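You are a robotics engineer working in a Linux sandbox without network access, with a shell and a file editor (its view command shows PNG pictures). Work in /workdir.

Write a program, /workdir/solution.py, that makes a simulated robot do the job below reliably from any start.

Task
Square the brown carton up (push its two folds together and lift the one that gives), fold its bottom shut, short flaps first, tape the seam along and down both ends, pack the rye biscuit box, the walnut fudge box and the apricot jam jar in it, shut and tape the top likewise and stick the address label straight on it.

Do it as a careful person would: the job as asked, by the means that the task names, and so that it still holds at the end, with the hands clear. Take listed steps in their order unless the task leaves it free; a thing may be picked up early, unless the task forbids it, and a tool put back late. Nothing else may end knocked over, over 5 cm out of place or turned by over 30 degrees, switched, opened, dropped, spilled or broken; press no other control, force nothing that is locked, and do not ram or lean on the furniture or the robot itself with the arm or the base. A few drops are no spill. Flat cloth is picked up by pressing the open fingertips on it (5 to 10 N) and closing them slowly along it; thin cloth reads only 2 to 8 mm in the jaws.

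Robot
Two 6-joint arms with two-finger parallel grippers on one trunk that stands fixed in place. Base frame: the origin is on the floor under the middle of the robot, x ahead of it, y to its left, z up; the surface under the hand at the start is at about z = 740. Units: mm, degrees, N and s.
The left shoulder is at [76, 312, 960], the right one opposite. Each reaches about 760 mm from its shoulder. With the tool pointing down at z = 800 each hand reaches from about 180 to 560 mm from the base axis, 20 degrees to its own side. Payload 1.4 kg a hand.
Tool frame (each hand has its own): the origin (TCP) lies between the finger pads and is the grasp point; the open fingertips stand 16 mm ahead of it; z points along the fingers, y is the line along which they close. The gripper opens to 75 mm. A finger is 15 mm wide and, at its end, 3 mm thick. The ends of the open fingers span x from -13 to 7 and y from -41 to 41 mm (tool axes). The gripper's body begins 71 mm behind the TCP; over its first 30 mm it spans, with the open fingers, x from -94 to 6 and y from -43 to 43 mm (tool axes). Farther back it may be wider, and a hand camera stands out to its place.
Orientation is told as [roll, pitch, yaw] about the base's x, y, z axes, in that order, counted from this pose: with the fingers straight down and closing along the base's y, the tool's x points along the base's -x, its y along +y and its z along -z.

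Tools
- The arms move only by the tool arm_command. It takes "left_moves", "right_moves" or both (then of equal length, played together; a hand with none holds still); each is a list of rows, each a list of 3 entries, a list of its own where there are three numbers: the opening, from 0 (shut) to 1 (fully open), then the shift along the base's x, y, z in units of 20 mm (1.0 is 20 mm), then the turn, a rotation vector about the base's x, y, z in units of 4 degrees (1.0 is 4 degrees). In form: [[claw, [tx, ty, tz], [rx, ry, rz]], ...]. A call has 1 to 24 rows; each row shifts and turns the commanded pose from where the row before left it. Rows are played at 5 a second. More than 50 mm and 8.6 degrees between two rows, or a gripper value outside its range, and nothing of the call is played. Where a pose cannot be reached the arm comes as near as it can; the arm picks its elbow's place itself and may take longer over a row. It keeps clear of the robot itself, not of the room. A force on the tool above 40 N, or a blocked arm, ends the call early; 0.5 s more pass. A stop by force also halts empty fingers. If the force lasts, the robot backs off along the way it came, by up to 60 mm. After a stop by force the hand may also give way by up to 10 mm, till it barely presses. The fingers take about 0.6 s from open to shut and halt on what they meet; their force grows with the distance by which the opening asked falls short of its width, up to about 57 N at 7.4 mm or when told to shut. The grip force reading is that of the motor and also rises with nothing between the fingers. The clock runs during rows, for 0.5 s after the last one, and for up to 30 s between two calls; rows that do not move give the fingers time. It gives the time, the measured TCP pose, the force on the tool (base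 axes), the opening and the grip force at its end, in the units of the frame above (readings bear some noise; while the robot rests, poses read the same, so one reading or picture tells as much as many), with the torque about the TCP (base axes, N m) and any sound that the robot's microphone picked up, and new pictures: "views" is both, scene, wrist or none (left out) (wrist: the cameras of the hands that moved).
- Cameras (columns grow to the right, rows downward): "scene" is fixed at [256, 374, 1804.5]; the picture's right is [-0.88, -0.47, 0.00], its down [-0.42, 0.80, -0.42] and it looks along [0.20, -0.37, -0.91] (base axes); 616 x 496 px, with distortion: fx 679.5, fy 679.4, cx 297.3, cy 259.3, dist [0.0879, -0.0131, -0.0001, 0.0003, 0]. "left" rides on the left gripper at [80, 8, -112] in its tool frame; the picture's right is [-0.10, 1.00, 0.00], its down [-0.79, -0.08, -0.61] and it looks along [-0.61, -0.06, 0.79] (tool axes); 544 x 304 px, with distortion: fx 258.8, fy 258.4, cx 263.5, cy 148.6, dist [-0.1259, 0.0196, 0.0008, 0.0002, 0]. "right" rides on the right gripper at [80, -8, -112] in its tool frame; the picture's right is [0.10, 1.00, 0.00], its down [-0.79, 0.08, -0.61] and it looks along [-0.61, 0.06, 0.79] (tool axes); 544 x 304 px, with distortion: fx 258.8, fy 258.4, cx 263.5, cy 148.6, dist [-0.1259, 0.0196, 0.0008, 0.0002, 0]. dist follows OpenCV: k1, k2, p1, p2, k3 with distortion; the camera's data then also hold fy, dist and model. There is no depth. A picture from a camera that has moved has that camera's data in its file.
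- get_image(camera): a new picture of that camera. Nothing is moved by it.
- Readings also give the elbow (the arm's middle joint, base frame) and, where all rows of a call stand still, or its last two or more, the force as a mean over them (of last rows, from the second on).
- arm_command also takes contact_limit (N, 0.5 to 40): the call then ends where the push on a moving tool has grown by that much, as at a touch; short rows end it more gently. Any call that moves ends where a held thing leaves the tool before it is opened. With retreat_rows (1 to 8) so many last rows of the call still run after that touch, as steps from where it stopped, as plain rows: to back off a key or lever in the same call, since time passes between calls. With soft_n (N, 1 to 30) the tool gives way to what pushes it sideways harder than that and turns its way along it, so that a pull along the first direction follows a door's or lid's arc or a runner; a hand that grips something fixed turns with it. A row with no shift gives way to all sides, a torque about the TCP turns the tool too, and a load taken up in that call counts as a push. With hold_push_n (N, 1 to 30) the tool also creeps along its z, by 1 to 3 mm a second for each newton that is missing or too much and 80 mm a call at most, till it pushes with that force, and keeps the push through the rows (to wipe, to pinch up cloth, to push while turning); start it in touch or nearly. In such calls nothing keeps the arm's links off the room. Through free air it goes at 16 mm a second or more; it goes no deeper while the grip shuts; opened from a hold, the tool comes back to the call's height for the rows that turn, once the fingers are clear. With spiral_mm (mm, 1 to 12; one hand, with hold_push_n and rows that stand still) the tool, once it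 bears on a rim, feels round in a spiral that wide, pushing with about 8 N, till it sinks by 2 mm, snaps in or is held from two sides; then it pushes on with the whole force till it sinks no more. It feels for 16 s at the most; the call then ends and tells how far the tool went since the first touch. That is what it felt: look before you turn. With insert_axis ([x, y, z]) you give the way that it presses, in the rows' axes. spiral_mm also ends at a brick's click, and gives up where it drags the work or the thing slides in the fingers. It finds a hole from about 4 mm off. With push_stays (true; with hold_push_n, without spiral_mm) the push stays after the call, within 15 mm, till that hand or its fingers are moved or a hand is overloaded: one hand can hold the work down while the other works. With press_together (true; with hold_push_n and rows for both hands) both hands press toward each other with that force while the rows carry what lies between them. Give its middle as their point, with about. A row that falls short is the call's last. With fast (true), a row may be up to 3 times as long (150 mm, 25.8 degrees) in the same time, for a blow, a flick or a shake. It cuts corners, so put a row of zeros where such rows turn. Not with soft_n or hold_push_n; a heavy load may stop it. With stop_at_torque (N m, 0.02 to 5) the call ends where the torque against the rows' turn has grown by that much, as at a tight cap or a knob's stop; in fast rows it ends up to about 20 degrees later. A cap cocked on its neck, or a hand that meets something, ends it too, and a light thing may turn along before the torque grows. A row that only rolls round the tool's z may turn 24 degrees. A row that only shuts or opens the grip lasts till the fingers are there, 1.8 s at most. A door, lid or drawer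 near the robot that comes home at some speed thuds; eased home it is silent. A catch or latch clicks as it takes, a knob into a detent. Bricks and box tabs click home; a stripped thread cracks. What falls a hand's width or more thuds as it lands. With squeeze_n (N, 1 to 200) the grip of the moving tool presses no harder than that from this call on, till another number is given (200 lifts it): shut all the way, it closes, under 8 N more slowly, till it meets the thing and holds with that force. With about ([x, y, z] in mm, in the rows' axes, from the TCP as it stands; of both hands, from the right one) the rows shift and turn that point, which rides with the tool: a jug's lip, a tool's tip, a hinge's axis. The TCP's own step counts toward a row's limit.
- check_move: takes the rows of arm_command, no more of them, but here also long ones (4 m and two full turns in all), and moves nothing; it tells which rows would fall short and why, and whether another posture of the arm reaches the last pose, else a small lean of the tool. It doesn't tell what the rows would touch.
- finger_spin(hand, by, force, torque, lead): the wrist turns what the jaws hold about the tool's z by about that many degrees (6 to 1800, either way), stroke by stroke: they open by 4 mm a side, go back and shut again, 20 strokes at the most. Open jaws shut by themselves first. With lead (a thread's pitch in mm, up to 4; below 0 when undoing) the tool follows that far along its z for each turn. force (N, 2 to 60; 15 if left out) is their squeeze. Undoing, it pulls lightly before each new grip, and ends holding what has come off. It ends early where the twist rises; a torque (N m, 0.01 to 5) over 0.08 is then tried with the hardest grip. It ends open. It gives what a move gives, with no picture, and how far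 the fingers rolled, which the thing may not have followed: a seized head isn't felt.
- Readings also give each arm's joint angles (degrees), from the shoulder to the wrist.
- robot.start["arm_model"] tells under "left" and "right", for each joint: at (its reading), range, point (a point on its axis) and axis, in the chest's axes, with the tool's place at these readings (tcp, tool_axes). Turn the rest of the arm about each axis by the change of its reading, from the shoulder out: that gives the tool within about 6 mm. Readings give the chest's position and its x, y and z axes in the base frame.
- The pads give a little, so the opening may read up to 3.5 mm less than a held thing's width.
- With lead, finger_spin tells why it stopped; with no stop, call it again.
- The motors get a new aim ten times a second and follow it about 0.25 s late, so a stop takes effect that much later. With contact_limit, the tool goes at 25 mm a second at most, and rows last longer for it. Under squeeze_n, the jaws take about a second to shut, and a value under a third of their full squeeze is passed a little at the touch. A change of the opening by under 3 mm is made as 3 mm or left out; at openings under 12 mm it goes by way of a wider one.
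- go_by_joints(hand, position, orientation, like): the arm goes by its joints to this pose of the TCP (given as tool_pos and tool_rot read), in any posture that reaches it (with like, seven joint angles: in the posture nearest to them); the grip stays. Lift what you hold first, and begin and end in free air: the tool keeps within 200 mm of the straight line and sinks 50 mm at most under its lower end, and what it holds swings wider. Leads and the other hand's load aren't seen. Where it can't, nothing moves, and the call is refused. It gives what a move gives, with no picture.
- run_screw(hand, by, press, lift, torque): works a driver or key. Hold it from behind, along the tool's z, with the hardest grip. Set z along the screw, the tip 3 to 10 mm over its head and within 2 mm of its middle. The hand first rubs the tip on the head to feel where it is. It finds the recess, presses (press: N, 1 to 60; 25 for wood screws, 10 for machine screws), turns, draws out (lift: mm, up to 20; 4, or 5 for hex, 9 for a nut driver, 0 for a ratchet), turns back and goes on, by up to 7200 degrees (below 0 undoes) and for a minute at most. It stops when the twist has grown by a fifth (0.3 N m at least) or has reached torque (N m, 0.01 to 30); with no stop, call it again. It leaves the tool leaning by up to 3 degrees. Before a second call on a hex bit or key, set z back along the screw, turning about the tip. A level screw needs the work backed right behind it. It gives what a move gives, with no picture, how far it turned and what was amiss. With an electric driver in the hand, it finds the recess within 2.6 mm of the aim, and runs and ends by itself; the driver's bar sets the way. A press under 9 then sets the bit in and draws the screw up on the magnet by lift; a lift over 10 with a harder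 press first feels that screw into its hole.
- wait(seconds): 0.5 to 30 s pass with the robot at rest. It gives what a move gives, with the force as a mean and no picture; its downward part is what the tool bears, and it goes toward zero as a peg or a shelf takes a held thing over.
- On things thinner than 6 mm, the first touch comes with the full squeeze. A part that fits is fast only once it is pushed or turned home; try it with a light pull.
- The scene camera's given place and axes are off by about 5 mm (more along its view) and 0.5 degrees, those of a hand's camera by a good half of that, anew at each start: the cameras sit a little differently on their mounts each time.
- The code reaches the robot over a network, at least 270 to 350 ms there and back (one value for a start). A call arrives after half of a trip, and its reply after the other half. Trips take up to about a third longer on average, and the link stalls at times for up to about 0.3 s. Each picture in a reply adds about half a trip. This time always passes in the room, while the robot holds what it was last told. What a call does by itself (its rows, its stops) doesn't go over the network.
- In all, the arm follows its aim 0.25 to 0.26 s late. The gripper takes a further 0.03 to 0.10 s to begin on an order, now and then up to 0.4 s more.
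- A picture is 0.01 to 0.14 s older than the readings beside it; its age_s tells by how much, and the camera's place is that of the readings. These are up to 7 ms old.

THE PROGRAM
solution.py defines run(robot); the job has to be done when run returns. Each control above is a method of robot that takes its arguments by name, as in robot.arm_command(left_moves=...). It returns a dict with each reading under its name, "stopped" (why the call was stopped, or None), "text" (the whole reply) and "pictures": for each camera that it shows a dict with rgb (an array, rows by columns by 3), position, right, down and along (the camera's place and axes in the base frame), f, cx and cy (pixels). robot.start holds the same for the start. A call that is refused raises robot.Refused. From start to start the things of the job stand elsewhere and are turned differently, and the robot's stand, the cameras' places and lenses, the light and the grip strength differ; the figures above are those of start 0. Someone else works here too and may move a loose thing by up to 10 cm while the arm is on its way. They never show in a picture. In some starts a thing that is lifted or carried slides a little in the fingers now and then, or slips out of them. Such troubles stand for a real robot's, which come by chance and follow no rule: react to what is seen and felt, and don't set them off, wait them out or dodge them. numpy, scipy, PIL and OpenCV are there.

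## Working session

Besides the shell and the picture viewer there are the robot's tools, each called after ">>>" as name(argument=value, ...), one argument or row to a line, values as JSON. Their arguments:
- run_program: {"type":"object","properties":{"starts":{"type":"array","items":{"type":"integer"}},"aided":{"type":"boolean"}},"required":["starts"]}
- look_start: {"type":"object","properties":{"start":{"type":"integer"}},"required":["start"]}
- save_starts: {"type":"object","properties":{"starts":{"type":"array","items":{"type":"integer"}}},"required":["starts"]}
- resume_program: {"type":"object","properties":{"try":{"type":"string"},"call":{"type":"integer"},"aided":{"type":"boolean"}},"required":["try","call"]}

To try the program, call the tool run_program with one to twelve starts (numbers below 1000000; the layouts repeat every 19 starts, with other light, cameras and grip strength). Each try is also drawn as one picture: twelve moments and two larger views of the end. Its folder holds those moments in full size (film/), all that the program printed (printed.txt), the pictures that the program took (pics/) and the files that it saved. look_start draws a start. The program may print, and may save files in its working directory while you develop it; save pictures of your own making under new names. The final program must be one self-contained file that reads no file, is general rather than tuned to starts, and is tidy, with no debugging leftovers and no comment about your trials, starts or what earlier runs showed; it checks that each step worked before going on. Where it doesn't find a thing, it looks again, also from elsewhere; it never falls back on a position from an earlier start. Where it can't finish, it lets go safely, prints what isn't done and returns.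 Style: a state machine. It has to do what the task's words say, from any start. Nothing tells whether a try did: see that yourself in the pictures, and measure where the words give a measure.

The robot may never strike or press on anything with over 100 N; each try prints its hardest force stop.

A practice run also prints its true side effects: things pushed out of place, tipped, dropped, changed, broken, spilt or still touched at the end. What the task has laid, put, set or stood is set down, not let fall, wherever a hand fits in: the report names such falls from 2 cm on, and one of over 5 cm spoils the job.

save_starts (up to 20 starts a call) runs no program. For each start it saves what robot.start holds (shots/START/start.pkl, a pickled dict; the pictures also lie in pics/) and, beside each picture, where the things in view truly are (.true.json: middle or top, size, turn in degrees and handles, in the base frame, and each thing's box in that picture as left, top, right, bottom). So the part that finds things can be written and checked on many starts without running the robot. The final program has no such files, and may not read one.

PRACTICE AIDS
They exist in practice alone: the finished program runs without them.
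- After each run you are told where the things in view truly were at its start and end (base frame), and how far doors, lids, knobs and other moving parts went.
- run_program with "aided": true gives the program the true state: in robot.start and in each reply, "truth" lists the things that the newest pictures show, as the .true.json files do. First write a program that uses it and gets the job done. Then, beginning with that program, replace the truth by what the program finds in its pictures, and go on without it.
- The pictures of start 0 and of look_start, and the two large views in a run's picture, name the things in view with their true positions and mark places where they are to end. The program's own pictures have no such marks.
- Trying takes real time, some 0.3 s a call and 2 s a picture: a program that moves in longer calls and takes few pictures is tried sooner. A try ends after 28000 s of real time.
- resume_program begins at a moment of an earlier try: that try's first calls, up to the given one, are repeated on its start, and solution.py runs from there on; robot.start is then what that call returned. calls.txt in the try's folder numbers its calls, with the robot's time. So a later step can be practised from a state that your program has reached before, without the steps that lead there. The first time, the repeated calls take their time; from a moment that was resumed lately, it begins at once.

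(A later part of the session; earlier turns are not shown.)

```bash
cd /workdir; sed -n 288,560p src/d_job.py
```

```text
    def clear_goods(self, poses, blocks):
        """Slides those of the goods away that would be too near to the left hand's poses or to the blocks."""
        middles, radii = balls('left', np.array([solve('left', pose.p, pose.R)[0] for pose in poses]), 0)
        for name in sorted(GOODS, key=lambda name: self.world[name][0]):
            def spare(place, name=name):
                own = MODELS[name](*place)
                return min((distances(middles, own) - radii).min(), distances(scatter(blocks), own).min()) - 8

            if spare(self.world[name]) < 4:
                self.shift_goods(name, spare)

    def make_room(self):
        """Draws the flat carton to where both hands fit beside its folds, with the goods out of the way."""
        arms, world = self.arms, self.world
        place = world['flat carton']
        if self.tries['drawn', 'flat'] >= 5 or min(self.squeezing_stance(place)[0], self.later_room(place) + 3) > 8:
            return 'square'
        self.tries['drawn', 'flat'] += 1
        with world.without(*GOODS):
            self.place = goal = self.roomier_place(place)
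            sleeve = Sleeve(*goal, *self.squeezing_stance(goal)[1:])
            slide = max(SLIDES, key=lambda shift: min(self.sliding_room(goal, shift), 10) + shift / 100)
        swept = [b for at in np.linspace(place, goal, 4)[1:] for b in MODELS['flat carton'](*at)]
        self.clear_goods([sleeve.finger('left', -112, z) for z in (3, 30)],
                         swept + lying_carton(*(goal + sleeve.u * slide), 135, 0))
        if norm(goal - place) < 8:
            return 'square'
        shifts = {hand: Sleeve(*goal).on_top(hand) - Sleeve(*place).on_top(hand) for hand in HANDS}
        press = {hand: -Z * (5 + 9 * norm(shifts[hand]) / max(map(norm, shifts.values()))) for hand in HANDS}
        drag = {hand: press[hand] + .5 * norm(press[hand]) * at_most(shifts[hand] / 10, 1) for hand in HANDS}
        stance = self.stance(lambda *stance: [Sleeve(*at, *stance).pressing(0, drag) for at in (place, goal)])[1:]
        way = [Sleeve(*at, *stance) for at in np.linspace(place, goal, 5)]
        for hand, pose in way[0].pressing(30).items():
            self.travel(hand, pose)
        self.check_there('flat carton', *HANDS)
        arms.together([way[0].pressing(0), way[0].pressing(0, press)], step=6)
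        arms.together([sleeve.pressing(0, drag) for sleeve in way], step=8, swing=3, learn=1)
        arms.trim = {hand: trim * (1, 1, 0) for hand, trim in arms.trim.items()}
        arms.together([way[-1].pressing(0, drag)], step=8)
        arms.untrim()
        arms.together([way[-1].pressing(0, press), way[-1].pressing(0), way[-1].pressing(90)], step=12)
        world.put('flat carton', goal, 1)
        self.look_at_flat((15, 15, 5))
        return 'make_room'

    def feel_table(self, sleeve):
        """Sets the fingertips on the table beside the folds, and learns its height from that."""
        arms = self.arms
        for hand, pose in sleeve.beside(9, (-14, -14)).items():
            for _ in range(3):
                touched = arms.move(**{hand: pose}, step=1.3, contact_limit=7)
                arms.shift(hand, arms.goal(hand).R[:, 2] * 3, step=1.5, rest=2)
                if not touched or arms.force(hand)[2] > 4:
                    break
            if touched:
                self.world.touch_table(hand)
            arms.shift(hand, Z * 8)
        self.world.settle()
        self.settled = True

    def fold_gives(self, sleeve, heights):
        """Pushes the folds together and lifts the right one; they come nearer if it gives."""
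        arms, low = self.arms, (4, 4.5)

        def misses(poses):
            return {hand: poses[hand].aim - arms.pose(hand).p for hand in HANDS}

        def span_after(*steps):
            arms.together([sleeve.squeezed(*step, heights) for step in steps], step=7, swing=3)
            return norm(np.subtract(*(pose.p + pose.R @ vec(-3, 0, 16) for pose in map(arms.pose, HANDS))))

        arms.together([sleeve.beside(8, low)], step=6, learn=1)
        sleeve.floor += max(arms.force('left')[2] - 5, 0) / 5
        arms.together([sleeve.beside(-3, low), sleeve.squeezed(2, 5, low)], step=3)
        sleeve.felt = {hand: -miss @ sleeve.u for hand, miss in misses(sleeve.squeezed(2, 5, low)).items()}
        gives = False
        if max(map(abs, sleeve.felt.values())) < 14 and sleeve.felt['left'] - sleeve.felt['right'] < 16:
            for _ in range(4):
                arms.together([sleeve.beside(7, heights), sleeve.beside(0, heights)], step=3.5, learn=.8)
                sleeve.floor += max(arms.force('left')[2] - 7, 0) / 7
                if all(abs(miss[2]) < .6 and abs(miss @ sleeve.u) < 1.5
                       for miss in misses(sleeve.beside(0, heights)).values()):
                    break
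            if span_after((2, 6)) > 340:
                flat = span_after((3, 16))
                span_after((8, 21), (9, 24))
                gives = span_after((9, 29)) > flat - 25 and 6 < flat - span_after((14, 22), (22, 18), (32, 16)) < 45
        if not gives:
            arms.together([sleeve.squeezed(2, 0, heights), sleeve.beside(7, (5, 10)), sleeve.beside(12, (30, 30))], step=8)
        return gives

    def square(self):
        """Pushes the folds together and lifts the right one, which gives."""
        arms, world = self.arms, self.world
        before = world['flat carton']
        spare, *stance = self.squeezing_stance(before, leans=(30, 24))
        if spare < -8:
            raise Trouble('there is no room beside the folds')
        for hand, pose in Sleeve(*before, *stance).beside(9, (40, 40)).items():
            self.travel(hand, pose)
        self.look_at_flat((3, 3, 1))
        if norm(world['flat carton'] - before) > 10:
            return 'make_room'
        sleeve = Sleeve(*world['flat carton'], *stance)
        arms.together([sleeve.beside(9, (14, 16))], step=15, learn=.8)
        if not self.settled:
            self.feel_table(sleeve)
        place = world['flat carton']
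        sleeve = Sleeve(*place, *stance)
        heights = FOLD_HEIGHTS[self.tries['squeezed'] % len(FOLD_HEIGHTS)]
        self.tries['squeezed'] += 1
        if self.fold_gives(sleeve, heights):
            arms.together([sleeve.squeezed(angle, np.interp(angle, (40, 90), (15, 4)), heights)
                           for angle in range(40, 91, 10)], step=7)
            arms.together([sleeve.squeezed(angle, 0, heights) for angle in range(90, 29, -10)], step=12)
            arms.move(right=[sleeve.finger('right', 250, 85), sleeve.finger('right', 245, 135)], step=15)
        following = self.tell_carton([('flat carton', place, (12, 12, 5)), ('lying carton', (*place, 30, 0), (8, 8, 3, 8, 1))],
                                     self.shots('scene', *HANDS))
        if following == 'make_room' and self.tries['squeezed'] >= 2 * len(FOLD_HEIGHTS):
            raise Trouble('the carton stayed flat')
        return following

    def overbend(self):
        """Bends the walls over beyond upright so that they stay up, first sliding the carton off the goods."""
        arms, world = self.arms, self.world
        place, start = world['lying carton'][:3], world['lying carton'][3]

        def plan(shift):
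            def steps(*stance):
                sleeve = Sleeve(*place, *stance)
                return [sleeve.opened(start, 0), sleeve.opened(90, 0), sleeve.opened(90, shift),
                        {'right': sleeve.astride(135, shift, 8)}]

            spare, *stance = self.stance(steps, (-30, 0, 30), (0, 15, 30, -15), (30, 18))
            return min(spare, self.sliding_room(place, shift)) - abs(shift - np.clip(place[1] + 60, 0, 150)) / 25, shift, stance

        _, shift, stance = max(map(plan, SLIDES))
        sleeve = Sleeve(*place, *stance)
        out = min(25, 152 - 150 * cos(start))
        ready = {'left': sleeve.finger('left', -110, 10), 'right': sleeve.astride(start, 0, -35, out)}
        for hand, pose in ready.items():
            if norm(arms.goal(hand).p - pose.p) > 90 or arms.goal(hand).p[2] < pose.p[2] - 25:
                self.travel(hand, pose._replace(p=pose.p + Z * 30))
        arms.together([ready], step=15, learn=.8)
        arms.move(right=sleeve.astride(start, 0, 10, out), step=8)
        arms.together([sleeve.opened(angle, 0) for angle in np.linspace(start, 90, 9)], step=8)
        arms.move(right=sleeve.astride(90, 0, 9), step=5)
        if arms.pose('right').p[2] - arms.goal('right').p[2] < 3:
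            arms.move(right=[sleeve.astride(angle, 0) for angle in np.linspace(90, start, 6)] + [sleeve.astride(start, 0, -60)], step=12)
            raise Trouble('the fold slipped from the fingers')
        arms.together([sleeve.opened(90, 0), sleeve.opened(90, shift)], step=10)
        arms.move(right=[sleeve.astride(100, shift), sleeve.astride(100, shift, 8)], step=6)
        place = place + sleeve.u * shift
        world.put('lying carton', (*place, 100, 0), 1)
        arms.move(left=[sleeve.finger('left', shift - 145, 28), sleeve.finger('left', shift - 175, 90)], step=15)
        self.park('left')
        arms.move(right=[sleeve.astride(angle, shift, 8) for angle in range(100, 136, 5)], step=8)
        arms.wait(8)
        arms.move(right=[sleeve.astride(angle, shift, press) for angle, press in (
            (135, 0), (125, -3), (115, -6), (105, -10), (95, -18), (85, -35), (85, -60))], step=9)
        world.put('lying carton', (*place, 89, 0), 1)
        return 'stand_up'

    def work_steps(self, rim):
        """The poses at which folding and taping that end come nearest to limits: without the gun, and with it."""
        folding = [rim.spreading(40, 64, 4), rim.folding_near(0, 24), rim.folding_far(0, 12), rim.folding_far(90),
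                   {'left': rim.on_creased(94), 'right': rim.fork(-8, 0, 10)}, {'left': rim.pinch_left(-8, .6, 50)},
                   {'left': rim.pinch_left(48), 'right': rim.fork(-8, 0, 10)}, {'left': rim.on_left(14, 12)},
                   {'left': rim.on_left(90, 2, 24), 'right': rim.on_right(-12, 25)}, {'right': rim.on_right(90, force=13)}]
        if rim.end == 'top':
            folding += [{'left': rim.inside(*way[0])} for way in WAYS_IN.values()]
        taping = [{'left': rim.holding(2, 18), 'right': rim.taping(-130, -50, 12)}]
        taping += [{'left': rim.holding_aside(3, 14), 'right': rim.taping(*step)}
                   for step in TAPE_END[2::3] + TAPE_CUT[-1:]]
        return folding, taping

    def choose_place(self, end):
        """Where on the table the carton leaves the arms the most room with that end up."""
        blocks = self.world.blocks('lying carton', 'bottom', 'top')

        def spare(place):
            rim = Rim(end, *place)
            feet = np.array([rim.at(s, o, 760 - RIM[end]) for s in (-105, -50, 0, 50, 105) for o in (-80, 0, 80)])
            least = min(distances(feet, blocks).min() - 6, rim.at(60, -45, 0)[0] - self.table_edge())
            if least > -5:
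                folding, taping = self.work_steps(rim)
                least = min(least, room(taping, blocks, gun_balls()))
                least = min(least, room(folding, blocks) + 5)
            return least - norm((vec(*place) - (430, 25, 149)) / (20, 20, 2))

        place = max(product((410, 435, 460), (-10, 15, 40), (144, 150, 156)), key=spare)
        for by in ((12, 15, 3), (6, 8, 1.5)):
            place = max([place] + [place + sign * step for step in np.diag(by) for sign in (1, -1)], key=spare)
        return vec(*place)

    def stand_up(self):
        """Takes the carton by its upper bottom flap and stands it on its top flaps."""
        arms, world = self.arms, self.world
        x, y, yaw, _, _ = world['lying carton']
        middle = vec(x, y, 820)
        self.park('left')
        views = [self.view_from('right', middle + rot(Z, yaw + 90) @ vec(-190, -130, 220), middle)]
        if not self.look('lying carton', (12, 12, 5, 12, 3), self.shots('scene') + views):
            raise Trouble('the carton is not to be seen')
        x, y, yaw, angle, _ = world['lying carton']
        if angle < 66:
            raise Trouble('the walls sank back')
        azimuth = yaw + 90
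        hinge = upper_hinge(x, y, yaw, angle)
        blocks = world.blocks('lying carton')
        self.place = self.choose_place('bottom')
        rim = Rim('bottom', *self.place)
        dip = max(SCOOP_DIPS, key=lambda dip: room(
            [{'right': pose} for pose in scooping(hinge, azimuth, dip)], blocks, enough=10) - dip / 10)
        last = max((78, 70, 62, 54), key=lambda last: min(slack('right', rim.tipped(95, last)), 6) + last / 20)
        way = scooping(hinge, azimuth, dip)
        self.travel('right', way[0])
        self.check_there('lying carton', 'right')
        arms.move(right=way[1:3], step=10)
        arms.move(right=way[3:] + [way[-1]._replace(grip=0)], step=5, rest=3)
        if not 1 < arms.gap('right') < 8:
            raise Trouble('the flap is not in the fingers')
        lifted = flap_pinch(hinge + heading(azimuth) * 10 + Z * 25, azimuth, dip)
        arms.move(right=[lifted, rim.tipped(55, last, 12)], step=15, swing=4, learn=.7)
        world.forget('lying carton')
        arms.move(right=[rim.tipped(tilt, last, lift) for tilt, lift in (
            (55, 4), (65, 3), (75, 2), (85, -1), (90, -7))], step=8, learn=0)
        arms.jaws('right', .6)
        arms.shift('right', -arms.goal('right').R[:, 2] * 55, step=15)
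        world.put('bottom', (*self.place, angle - 90, 0, 0, (90 - last) * .4 - 4, 0), 1)
        return 'place_carton'

    def view_carton(self, spread):
        """Looks at the upright carton from the scene camera and with both hands."""
        rim = self.rim()
        target = rim.at(0, 0, -10)
        views = [self.view_from('right', rim.at(-40, -260, 170), target),
                 self.view_from('left', rim.at(230, 170, 170), target)]
        views = self.shots('scene') + views
        if not self.look(self.end, spread, views):
            raise Trouble('the carton is not to be seen')
        return views

    def place_carton(self):
        """Draws the carton by its left flap to the place that was chosen."""
        arms, world = self.arms, self.world
        self.view_carton((14, 14, 5, 4, 3, 3, 8, 3))
        self.tick(TASKS[0])
        state = world[self.end]
        off = state[:3] - self.place
        if norm(off[:2]) < 10 and abs(off[2]) < 2.5 or self.tries['drawn', self.end] >= 3:
            return 'turn_gun' if self.gun_home is None else 'spread'
        self.tries['drawn', self.end] += 1
        rim, goal = self.rim(), Rim(self.end, *self.place, state[3])
        self.travel('left', rim.pinch_top(state[6], .6, 65))
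        self.check_there(self.end, *HANDS)
        arms.move(left=rim.pinch_top(state[6], .6), step=10, learn=.7)
        arms.move(left=rim.pinch_top(state[6]), rest=3)
        arms.move(left=goal.pinch_top(0), step=8, swing=2.5, learn=1)
        arms.move(left=goal.pinch_top(0))
        arms.jaws('left', .5)
        arms.move(left=goal.pinch_top(0, .5, 65), step=15)
        world.put(self.end, (*self.place, *state[3:6], min(state[6], 3), state[7]), 1)
        return 'place_carton'

    # ------------------------------------------------------------ folding

    def set_flaps(self, *angles):
        self.world.put(self.end, (*self.world[self.end][:4], *angles), 1)

    def spread(self):
        """Bends the long flaps outward, so that the short ones pass between them."""
```

```bash
cd /workdir; sed -n 560,802p src/d_job.py
```

```text
        """Bends the long flaps outward, so that the short ones pass between them."""
        arms, rim = self.arms, self.rim()
        near, far, left, right = self.world[self.end][4:]
        out = -12 - FLAP * sin(max(left, right, 0))
        for hand, pose in rim.spreading(out, 125).items():
            self.travel(hand, pose)
        self.check_there(self.end, *HANDS)
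        arms.together([rim.spreading(out, 78)], step=12, learn=.7)
        arms.together([rim.spreading(*step) for step in ((0, 75), (20, 72, 3.5), (40, 64, 4), (-5, 75), (-5, 125))], step=8)
        self.set_flaps(near, far, -8, -8)
        return 'pack' if self.end == 'top' else 'fold_short'

    def fold_short(self):
        """Creases the near flap, folds the far one, lays the near one down and leaves the right hand on both."""
        arms = self.arms
        self.view_carton((8, 8, 6, 6, 3, 3, 5, 5))
        rim = self.rim()
        left, right = self.world[self.end][6:]
        for hand, pose in rim.folding_near(0, 24).items():
            self.travel(hand, pose)
        self.check_there(self.end, *HANDS)
        arms.together([rim.folding_near(0, 2)], step=6, learn=.7)
        for angles in ((6, 14), (24, 34), (46, 58), (76, 94)):
            arms.together([rim.folding_near(angle) for angle in angles], step=8, learn=.5)
        arms.untrim()
        arms.move(left=[rim.on_near(angle, effort=ramp(angle, 50, 95)) for angle in (75, 55, 40)]
                  + [rim.behind_near(16, 30), rim.behind_near(12)], step=12, learn=.7)
        arms.move(right=rim.on_far(0, 60, 0, 27), step=12, learn=.7)
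        arms.together([rim.folding_far(0, 8), rim.folding_far(0, 2)], step=4, learn=.6)
        for angles in ((6, 14), (24, 34), (46, 58), (76, 92)):
            arms.together([rim.folding_far(angle) for angle in angles], step=8, learn=.3)
        arms.untrim()
        arms.move(left=[rim.behind_near(12), rim.behind_near(12, 35), rim.on_creased(45, 6)],
                  right=rim.folding_far(92)['right'], step=12, learn=.7)
        arms.move(left=[rim.on_creased(angle) for angle in (55, 70, 85, 94)], step=8)
        arms.move(right=[rim.on_far(90, 63, -32, 0, grip) for grip in (.6, .7, .8, .9, 1)], step=6, learn=.6)
        arms.move(right=[rim.fork(-4, 12, 6), rim.fork(-8, 0, 10)], step=6)
        arms.move(left=rim.on_creased(80, 30), step=8)
        self.set_flaps(95, 95, left, right)
        return 'fold_long'

    def look_at_carton(self, spread):
        if not self.look(self.end, spread, self.shots('scene', 'left')):
            raise Trouble('the carton is not to be seen')
        return self.rim()

    def fold_long(self):
        """Bends the left flap over the short ones, folds the right one, and leaves the left hand on both."""
        arms, rim = self.arms, self.rim()
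        arms.move(left=[Pose(rim.at(150, 40, 70), None, .6), rim.pinch_left(-8, .6, 60)], step=20, learn=.6)
        rim = self.look_at_carton((10, 10, 5, 5, 6, 6, 3, 3))
        near, far, left, _ = self.world[self.end][4:]
        if min(near, far) < 80:
            raise Trouble('a short flap is not down')
        arms.move(left=[rim.pinch_left(left, .6, back, 0) for back in (40, 0)], step=10, learn=.6)
        arms.move(left=[Pose(None, None, grip) for grip in (.3, 0, 0, 0)])
        if not 1 < arms.gap('left') < 8:
            raise Trouble('the left flap is not in the fingers')
        for angles in ((0, 10, 20), (30, 40, 48)):
            arms.move(left=[rim.pinch_left(angle) for angle in angles], step=8, swing=4, learn=.6)
        arms.move(left=rim.pinch_left(28), step=8, swing=4)
        arms.jaws('left', .3)
        arms.move(left=[rim.pinch_left(28, .3, 45), Pose(rim.at(130, 105, 75), rim.on_left(0).R, 0), rim.on_left(14, 12)],
                  step=15, learn=.7)
        arms.move(left=[rim.on_left(angle, 1, force) for angle, force in ((24, 1), (40, 4), (56, 6), (73, 6), (90, 8))], step=7)
        arms.move(left=rim.on_left(90, 2, 24), step=6)
        arms.move(right=[rim.fork(40), Pose(rim.at(0, -70, 115), rim.from_right(55)),
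                         Pose(rim.at(25, -150, 110), rim.on_right(60).R, 0), rim.on_right(-12, 25)], step=20, learn=.6)
        arms.move(right=rim.on_right(-8), step=6, learn=.6)
        for angles in ((0, 12), (25, 40), (55, 70), (88,)):
            arms.move(right=[rim.on_right(angle) for angle in angles], step=8, learn=.4)
        arms.untrim()
        arms.move(right=rim.on_right(90, force=13), step=6)
        arms.move(left=[rim.on_left(*step) for step in ((90, 2, 5), (65, 2, 2), (40, 8), (35, 35))]
                  + [Pose(rim.at(135, 50, 95), rim.holding(0).R, .8)], step=12, learn=.6)
        self.set_flaps(90, 90, 45, 90)
        rim = self.look_at_carton((6, 6, 3, 3, 3, 3, 8, 2))
        arms.move(left=[rim.holding(z, 0, o) for z, o in ((80, 28), (52, 20))], step=12, learn=.7)
        arms.move(left=[rim.holding(*step) for step in ((42, 1, 11), (30, 4, 4), (16, 7, 0), (2, 18, 0))], step=6)
        arms.move(right=[rim.on_right(90, 5, 0), rim.on_right(85, 70, 0)], step=12)
        if arms.pose('left').p[2] > rim.holding(10).p[2]:
            raise Trouble('the long flaps do not go down')
        self.set_flaps(90, 90, 89, 89)
        return 'fetch_gun'

    # ------------------------------------------------------------ taping

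    def look_at_gun(self):
        middle = vec(*self.world['gun'][:2], TABLE + 30)
        for eye in ((-30, 20, 290), (-110, -60, 260), (40, 90, 280)):
            if self.look('gun', (12, 12, 8), [self.view_from('right', middle + eye, middle), self.world.shoot('scene')]):
                return self.world['gun']
        raise Trouble('the tape gun is not to be seen')

    def gun_room(self, places):
        """The room that the gun and the hand that turns it have at these places, and the hand's best pitch."""
        blocks = self.world.blocks('gun')
        middles = np.array([roller + GUN_BALLS[:, :3] @ axes.T for roller, axes in map(lying_gun, places)])
        clear = (distances(middles, blocks + [PLATFORM]) - GUN_BALLS[:, 3]).min(1)
        spare, pitch = max((room([{'right': gun_pinch(place, pitch, lift, .7)} for place in places[::3] for lift in (0, 70)],
                                 blocks, enough=12) - abs(pitch) / 10, pitch) for pitch in (0, 15, 30, -15))
        return min(spare, clear[1:].min() + 4), pitch

    def choose_rest(self, home):
        """Where the gun is to lie between its uses, turned so that the hand can take it as taping needs."""
        blocks = self.world.blocks('gun')

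        def merit(place):
            held = [{'right': gun_grip(*lying_gun(place, lift), .7)} for lift in (0, 120)]
            spare = min(room(held, blocks, enough=12), place[0] - self.table_edge() - 30)
            if spare > -5:
                spare = min(spare, self.gun_room(gun_turning(home, place))[0])
            return spare - norm((place - home) / (25, 25, 25))

        best = max((home * (1, 1, 0) + step for step in product((-60, -20, 30), (-70, -20, 20), (45, 65, 85))), key=merit)
        return max([best] + [best + sign * step for step in np.diag((20., 20, 10)) for sign in (1, -1)], key=merit)

    def grip_gun(self, pose_at):
        """Comes down on the handle and takes it with the hardest grip."""
        arms = self.arms
        self.travel('right', pose_at(75))
        arms.move(right=pose_at(40), step=15, learn=.8)
        self.check_there('gun', 'right')
        if arms.move(right=pose_at(0), step=5, contact_limit=14):
            raise Trouble('the fingers came down on the tape gun')
        arms.move(right=pose_at(0), learn=.8)
        arms.move(right=[pose_at(0)._replace(grip=grip) for grip in (.5, .3, 0, 0, 0)], squeeze_n=200)
        if not 15 < arms.gap('right') < 30:
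            raise Trouble('the handle of the tape gun is not in the fingers')

    def lay_gun(self, place):
        """Turns the gun on the table into that place."""
        arms, start = self.arms, self.world['gun']
        way = gun_turning(start, place)
        pitch = self.gun_room(way)[1]
        self.grip_gun(lambda lift: gun_pinch(start, pitch, lift, .7))
        if self.gun_home is None:
            self.gun_home = start
        arms.move(right=[gun_pinch(at, pitch, 18) for at in way], step=10, swing=5, learn=.5)
        arms.move(right=gun_pinch(place, pitch, 2), step=5)
        arms.jaws('right', .7)
        self.world.put('gun', place, 1)
        arms.move(right=gun_pinch(place, pitch, 80, .7), step=15)

    def turn_gun(self):
        place = self.look_at_gun()
        self.gun_rest = self.choose_rest(place)
        self.lay_gun(self.gun_rest)
        return 'spread'

    def return_gun(self):
        off = self.look_at_gun() - self.gun_home
        if norm(off[:2]) < 18 and abs(off[2]) < 12:
            self.tick('put the tape gun back')
            return 'take_label'
        self.tries['returned'] += 1
        if self.tries['returned'] > MOST_FAILURES:
            return 'take_label'
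        self.lay_gun(self.gun_home)
        return 'return_gun'

    def fetch_gun(self):
        arms = self.arms
        self.gun_rest = place = self.look_at_gun()
        self.grip_gun(lambda lift: gun_grip(*lying_gun(place, lift), .7))
        self.world.forget('gun')
        arms.load['right'] = gun_balls()
        arms.move(right=gun_grip(*lying_gun(place, 150)), step=15)
        return 'tape'

    def look_at_roller(self):
        """By how much the roller is off the place that the hand's reading gives, in the gun's axes."""
        view = self.world.shoot('left')
        self.world.loosen(self.end, (3, 3, 1.5, 1, 1, 1, 1, 1))
        self.world.observe(view, [self.end])
        roller, axes = held_gun(self.arms.pose('right'))
        slips = np.array(list(product(range(-14, 27), [0], range(-20, 21))))

        def tape_at(lengths, widths):
            points = slips[:, None] + np.array(list(product(lengths, [-8], widths)))
            return view.share('roll', roller + points @ axes.T)

        lengths, widths = range(-24, 5, 4), range(-22, 23, 4)
        match = tape_at(lengths, widths) - tape_at(lengths, (-31, -27, 27, 31)) - tape_at((9, 12, 15), widths) / 2
        return slips[match.argmax()] if match.max() > .3 else vec(8, 0, 0)

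    def tape(self):
        """Runs the tape up the far wall, along the seam and down the near wall, and cuts it there."""
        arms, rim, slip = self.arms, self.rim(), np.zeros(3)

        def along(steps, shares=(0, .7, 0), **options):
            arms.move(right=[rim.taping(*step, slip=slip) for step in steps], **options)
            roller, axes = held_gun(arms.pose('right'))
            miss = (rim.at(steps[-1][0], 0, steps[-1][1]) - roller - axes @ slip) @ rim.axes
            arms.trim['right'] = at_most(arms.trim['right'] + rim.way(*miss * shares), 22)

        def unroll(*stretches, **options):
            """Tells whether the tape came off the roll over each of the stretches, in one piece."""
            whole = True
            for steps in stretches:
                arms.heard = ''
                along(steps, **options)
                whole &= 'rip' in arms.heard and 'snap' not in arms.heard
            return whole

        self.taped = False
        self.travel('right', rim.taping(-140, 50, 12))
        along([(-137, 28, 12)], (.8, .8, .8), step=10)
        slip, rim = self.look_at_roller(), self.rim()
        along([(-135, -15, 12)], (.7, .7, .7), step=12)
        along([(-128, -58, 12)], (.6, .8, .6), step=8)
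        along(TAPE_START[:1], step=4, rest=2)
        along(TAPE_START[1:2], step=4)
        whole = unroll(TAPE_START[2:6], shares=(0, 1, 0), step=5) & unroll(TAPE_START[6:8], step=6)
        if not unroll(TAPE_START[8:], step=8):
            raise Trouble('the tape did not unroll')
        arms.untrim('left')
        arms.move(left=[rim.holding(30), Pose(rim.holding(80).p + rim.way(35, 30, 0)), rim.holding_aside(45)], step=15, learn=.8)
        arms.move(left=[rim.holding_aside(8), rim.holding_aside(3, 16)], step=6)
        whole &= unroll(TAPE_END[:1], TAPE_END[1:2], TAPE_END[2:4], TAPE_END[4:8], TAPE_END[8:], step=7, swing=5)
        arms.heard = ''
        along(TAPE_CUT, step=6, swing=4)
        along([(145, -45, 30), (155, 60, 20)], step=15)
        arms.shift('left', rim.way(0, 40, 70), step=15)
        self.taped = whole and 'snap' in arms.heard
        return 'put_gun_down'

    def put_gun_down(self):
        arms, place = self.arms, self.gun_rest
        self.park('left')
        if arms.load['right']:
            self.travel('right', gun_grip(*lying_gun(place, 110)))
            arms.move(right=gun_grip(*lying_gun(place, 25)), step=15, learn=.8)
            arms.move(right=gun_grip(*lying_gun(place, -2)), step=5, rest=1)
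            arms.untrim('right')
            arms.move(right=gun_grip(*lying_gun(place)))
            arms.jaws('right', .7)
            arms.load['right'] = ()
            arms.move(right=gun_grip(*lying_gun(place, 90), .7), step=15)
        self.world.put('gun', place, 1)
        return 'check_seam'

    def check_seam(self):
```

```bash
cd /workdir/runs; grep -n -A0 -E "^ *(59|60|61|62) " 131_start61/log.txt | cut -c1-220; echo; grep -E "^ *(43|44|45|46) " 131_start63/log.txt | cut -c1-220; echo; grep -E "^ *(44|45|46|47|48) " 131_start71/log.txt | cut -c1-220; grep -E "^(44|45|46|47|48)[ :]" 131_start71/calls.txt | cut -c1-250; head -c 600 131_start71/log.txt; cat ../dev/harness.py
```

```text
34:60 make_room t158 |l (408,350,814) e(1,0,1) F(0,0,1) g75 
35:61 make_room t161 |l (405,350,769) e(0,0,2) F(1,1,1) g75 
36:62 make_room t166 |l (404,350,768) e(-1,0,1) F(-1,0,1) g0 

45 make_room t124 |l (468,408,816) e(0,-1,1) F(-1,0,2) g75 
46 make_room t127 |l (468,408,795) e(0,0,0) F(-2,-2,2) g75 

46 make_room t134 |l (233,297,813) e(1,-2,0) F(0,-1,2) g75 
47 make_room t136 |l (231,297,769) e(1,-2,1) F(0,0,1) g75 
48 make_room t138 |l (231,297,769) e(1,-2,1) F(-1,1,8) g58 
44 131.3 s get_image
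45 131.8 s get_image
46 133.5 s arm_command
47 136.2 s arm_command
48 138.3 s arm_command
1 survey t4 |l (201,559,955) e(1,-1,0) F(-1,-3,-2) g75 
2 survey t9 |r (270,-519,953) e(0,1,-2) F(1,-2,1) g75 
4 survey t17 |l (373,286,938) e(0,-1,0) F(0,1,1) g75 
7 survey t26 |l (303,319,907) e(-1,0,-1) F(1,1,-1) g75 
10 survey t36 |l (374,173,896) e(-1,-1,-1) F(-2,2,2) g75 
12 survey t38 |l (306,227,908) e(-1,0,-2) F(1,-2,0) g75 
15 survey t48 |l (355,259,900) e(-1,0,-1) F(-2,-1,0) g75 
18 survey t56 |l (376,231,883) e(-1,0,-2) F(-1,1,-1) g75 
21 survey t63 |l (199,559,954) e(-1,-1,-1) F(0,-2,-2) g75 
22 survey t70 |r (430,-261,939) e(0,1,0) F(-3,-1,-1) g75 
25 survey t80 |r (322,-319,912)"""development only: runs src/* with truth logging, a watchdog and saved states"""
import sys,os,signal,pickle,time,types,json,traceback,glob,numpy as np
np.set_printoptions(precision=1,suppress=True,linewidth=220)
FILES=('a_arms.py','b_eyes.py','c_poses.py','d_job.py')
def load(folder=None):
    m=types.ModuleType('prog'); sys.modules['prog']=m
    src=''.join(open('/workdir/src/'+f).read() for f in FILES); f=os.path.abspath('prog.py') if folder else '/workdir/v/prog.py'; open(f,'w').write(src)
    exec(compile(src,f,'exec'),m.__dict__); return m
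def I(v): return '('+','.join('-' if np.isnan(x) else str(int(round(x))) for x in v)+')'
class Spy:
    def __init__(s,r): s.r=r; s.start=r.start; s.Refused=r.Refused; s.n=0; s.T={}; s.fresh=set(); s.last=r.start; s.log=[]; s.take(r.start)
    def take(s,x):
        if 'left_tool_pos' in x: s.last=x
        if x.get('truth'):
            for t in x['truth']: s.T[t['name'].replace('brown carton ','')]=t
            s.fresh={t['name'].replace('brown carton ','') for t in x['truth']}
        return x
    def __getattr__(s,k):
        f=getattr(s.r,k)
        def g(**kw):
            if s.n>3000: raise SystemExit
            x=f(**kw); s.n+=1
            odd=[l for l in x['text'].split('\n') if l and not l.startswith(('time_s','left_','right_','chest','stops so far')) and 'joints allow' not in l and not l.startswith('heard: rip') and 'as much as was asked' not in l]
            if k!='get_image' and odd and odd!=['heard: snap']: print(f'   [{s.n}]',[l[:90] for l in odd])
            return s.take(x)
        return g
def watchdog(t):
    def boom(*a): traceback.print_stack(a[1]); print('WATCHDOG'); sys.stdout.flush(); os._exit(1)
    try: signal.signal(signal.SIGVTALRM,boom); signal.setitimer(signal.ITIMER_VIRTUAL,t)
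    except Exception as e: print('no watchdog',e)
NAMES={'flat carton':'brown carton','gun':'red tape gun','feeder':'label feeder'}
def true_state(P,T,fresh,name):
    """what the world's state of that name should be"""
    nan=np.nan; now=lambda k:T[k]['now'] if k in fresh else nan
    if name in P.RIM:
        F=[f'{x} {name} flap' for x in (('left','right','back','front') if name=='bottom' else ('right','left','back','front'))]
        ang=[T[k]['now'] for k in ('left wall','right wall') if k in fresh]+[180-T[k]['now'] for k in ('back wall',) if k in fresh]
        if 'brown carton' not in fresh: return np.full(8,nan)
        c=T['brown carton']; sk=(ang[0]-90 if ang else 0)*(1 if name=='bottom' else -1); seam=(c['yaw']+180)%360 if name=='bottom' else c['yaw']%360
        m=np.array(c['centre'])+P.seam_axes(seam)@[P.sin(sk),P.cos(sk),0]*76
        return np.array([*m[:2],seam,sk if ang else nan,*map(now,F)])
    if name=='label':
        if 'address label' not in fresh: return np.full(5,nan)
        L=T['address label']; az=L['yaw']+90; return np.r_[L['centre']+P.heading(az,L['tilt'])*52.5,az,L['tilt']]
    k='brown carton' if 'carton' in name else NAMES.get(name,name)
    if k not in T: return np.full(5 if name=='lying carton' else 3,nan)
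    o=[*T[k]['centre'][:2],T[k]['yaw']]
    return np.array(o+[now('right wall'),now('back bottom flap')] if name=='lying carton' else o)
def key(x): return '%.1f_%.0f_%.0f'%(x['time_s'],x['left_tool_pos'][0],x['right_tool_pos'][1])
class Dev:
    """a job with the truth printed beside what it believes"""
    def __init__(s,robot,resume=None,cpu=1500,spy=(),loud=False):
        s.loud=loud
        watchdog(cpu); s.P=P=load('.'); s.r=r=Spy(robot); s.t0=time.time(); s.views=[]
        if robot.start['time_s']>0:
            num=lambda f:np.array([float(v) for v in f.split('_')[-3:]]); me=num(key(robot.start))
            hits=[f for f in sorted(glob.glob('/workdir/runs/*/state_*_*_*.pkl')) if (np.abs(num(f[:-4])-me)<(1.2,2.1,2.1)).all()]
            if not hits:
                for f in sorted(glob.glob('/workdir/runs/110*/state_*.pkl')):
                    if key(pickle.load(open(f,'rb'))['job'].arms.reply)==key(robot.start): hits=[f]; break
            hits.sort(key=lambda f:(f.split('/')[-2],os.path.getmtime(f)))
            d=pickle.load(open(hits[-1],'rb')); s.j=j=d['job']; r.n=d['n']; r.T=d['T']; j.arms.robot=r
            new=P.Job(types.SimpleNamespace(start=dict(robot.start,pictures={'scene':s.pack(j.scene)[1]})))
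            if 'todo' not in vars(j): j.todo=list(P.TASKS)[(0 if 'bottom' not in j.world.slots else 1 if j.end=='bottom' else 2+len(j.packed)):]
            for old,fresh in ((j,new),(j.arms,new.arms),(j.world,new.world)):
                for k,v in vars(fresh).items(): vars(old).setdefault(k,v)
        else: s.j=j=P.Job(r)
        look,shoot,observe=P.Job.look,P.World.shoot,P.World.observe; s.seen=[]
        def looked(j,name,spread,views,*a,**k):
            s.seen=[]; before=j.world[name]; ok=look(j,name,spread,views,*a,**k); t=true_state(P,r.T,s.fresh,name); e=j.world[name]-t
            if len(t)==3: e[2]=P.wrap(e[2],180)*(name!=P.JAR)
            line=f' [{r.n}] look {name[:7]} {"%.2f"%ok if ok else "NO"} true{I(t)} err{I(e)} '+' '.join(s.seen[:6]); log.write(line+'\n')
            if not ok or s.loud or np.nanmax(np.r_[0,np.abs(e[:2])])>20: print(line)
            s.fresh=set(); s.views.append((r.n,name,spread,before,j.world[name],t,[s.pack(v) for v in views])); return ok
        s.shots=[]
        def shot(w,c): v=shoot(w,c); s.fresh|=r.fresh; s.shots=s.shots[-5:]+[v]; return v
        def observed(w,v,names,trial=False,**k):
            o=observe(w,v,names,trial,**k)
            if not trial: s.seen.append(v.camera[0]+'%d/%d'%o[names[0]])
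            return o
        play=P.Arms.play; log=open('log.txt','w')
        def played(a,tracks,**k):
            try: return play(a,tracks,**k)
            finally:
                M,o=(j.rim().axes,j.rim().middle) if j.end in j.world.things else (np.eye(3),0)
                log.write(f'{r.n} {j.state[:9]} t{a.reply["time_s"]:.0f}'+''.join(f' |{h[0]} {I((a.pose(h).p-o)@M)} e{I((a.pose(h).p-a.goal(h).p)@M)} F{I(a.force(h)@M)} g{a.gap(h):.0f}' for h in tracks)+' '+' '.join(l[7:] for l in a.reply['text'].split('\n') if l.startswith('heard')).replace('rip, ','')+(s.peek() if j.state in spy else '')+'\n'); log.flush()
        P.Arms.play=played
        lar=P.Job.look_at_roller
        def rolled(j): s.seen=[]; w=j.world; b=(w.mean.copy(),w.cov.copy(),dict(w.slots),list(w.things),w.fixed,j.end,tuple(j.arms.pose('right'))); o=lar(j); pickle.dump((b,[s.pack(v) for v in s.shots[-2:]],s.peek()),open(f'roller_{r.n}.pkl','wb')); log.write(f' [{r.n}] slip {I(o)} {s.peek()}\n'); return o
        P.Job.look_at_roller=rolled
        share=P.View.share
        def shared(v,stuff,pts):
            o=share(v,stuff,pts)
            if len(o)<20: log.write(f' [{r.n}] share {stuff} {np.round(o*100,1)}\n'); s.views.append((r.n,'share',stuff,pts,(v.eye,v.R),None,[s.pack(v)]))
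            return o
        P.View.share=shared
        s.fresh=set(); P.Job.look,P.World.shoot,P.World.observe=looked,shot,observed
    @staticmethod
    def pack(v): return (v.camera,dict(position=v.told.p,right=v.told.R[:,0],down=v.told.R[:,1],along=v.told.R[:,2],f=v.K[0,0],fy=v.K[1,1],cx=v.K[0,2],cy=v.K[1,2],dist=v.dist,rgb=v.rgb),{h:tuple(x) for h,x in v.readings.items()})
    def peek(s):
        j,P,r=s.j,s.P,s.r; r.get_image(camera='scene'); o=' ##'; T=r.T; A=j.arms
        if j.end not in j.world.things: return ''
        t=true_state(P,T,r.fresh,j.end); k=j.rim()
        if not np.isnan(t[0]): s.rim=P.Rim(j.end,*t[:3]); o+=' box'+I(np.r_[(s.rim.middle-k.middle)@k.axes[:,:2],t[2]-k.seam,t[3:]])
        k=getattr(s,'rim',k)
        if j.state=='turn_over' and 'inside' in r.fresh: c=np.array(T['brown carton']['centre']); u=(T['inside']['top']-c)@k.axes; o=f' ## swing {P.atan2(u[0],-u[2]):.0f} side {u[1]:.0f} at{I((c-k.middle*(1,1,0))@k.axes)}'
        if j.state=='pack': o=' ##'+''.join(f' {n[0]}'+I(np.r_[(T[n]['centre']-k.middle*(1,1,0)-(0,0,740))@k.axes,P.wrap(T[n]['yaw']-k.seam,180)]) for n in P.GOODS if n in r.fresh)
        if 'label' in j.state and 'address label' in r.fresh: L=T['address label']; o+=' label'+I(np.r_[(L['centre']-k.middle)@k.axes,P.wrap(L['yaw']+90-k.seam,180),L['tilt'],np.array(L['foot_top_z'])-848])
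        elif A.load['right'] and 'red tape gun' in r.fresh:
            g=T['red tape gun']; h=A.pose('right'); g0=P.gun_grip(np.zeros(3),np.eye(3)); Rg=h.R@g0.R.T; mine=h.p-Rg@g0.p; c=np.array(g['centre'])
            Rg=P.turn(np.degrees(np.cross(P.unit(Rg@[-94,-17,0]),P.unit(g['handles'][0]-c))))@Rg; ro=c+Rg@P.ROLLER
            o+=' roller'+I((ro-k.middle)@k.axes)+' off'+I((ro-mine)@Rg)+' ax'+I(np.degrees(P.held_gun(h)[1][:,2]@k.axes)[::2])
        return o
    def keep(s):
        a=s.j.arms; reply=a.reply; a.robot=None; a.reply={k:v for k,v in reply.items() if k not in('pictures','truth')}
        try: pickle.dump(dict(job=s.j,n=s.r.n,T=s.r.T),open(f'state_{s.r.n}_{key(s.r.last)}.pkl','wb'))
        finally: a.robot=s.r; a.reply=reply
    def tell(s,tag='',name=None):
        """the true state from a new scene picture"""
        j=s.j; P=s.P; r=s.r; r.get_image(camera='scene'); name=name or [k for k in j.world.things if k in P.RIM or 'carton' in k][0]
        o=f' [{r.n}] {tag} true{I(true_state(P,r.T,r.fresh,name))}'
        if name in P.RIM:
            k=j.rim(); o+=''.join(f' {h[0]}{I((j.arms.pose(h).p-k.middle)@k.axes)}F{I(j.arms.force(h)@k.axes)}' for h in P.HANDS)
        print(o)
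    def run(s,until=(),most=60,troubles=6):
        j=s.j; P=s.P; s.troubles=0
        try:
            for _ in range(most):
                if j.state=='done' or j.state in until or (j.state,j.end) in until: break
                st=j.state; j.step(); s.keep()
                if j.state=='recover':
                    print('  TROUBLE',s.r.n,s.peek()); s.troubles+=1
                    if s.troubles>troubles: break
                if st=='tape': print('  taped',j.taped)
                if st=='survey': print(' survey',*[k[:2]+I(j.world[k]-true_state(P,s.r.T,(),k))[:-1].rsplit(',',1)[0]+')' for k in j.world.things])
                print(f'{s.r.n} {j.state};',end=' ')
        except P.Trouble as e: print('TROUBLE',j.state,repr(e)[:200],traceback.extract_tb(e.__traceback__)[-3:][0].line[:70]); s.tell()
        finally: print('todo',j.todo,f'{time.time()-s.t0:.0f}s cpu {time.process_time():.0f}'); pickle.dump(s.views,open('views.pkl','wb'))
```

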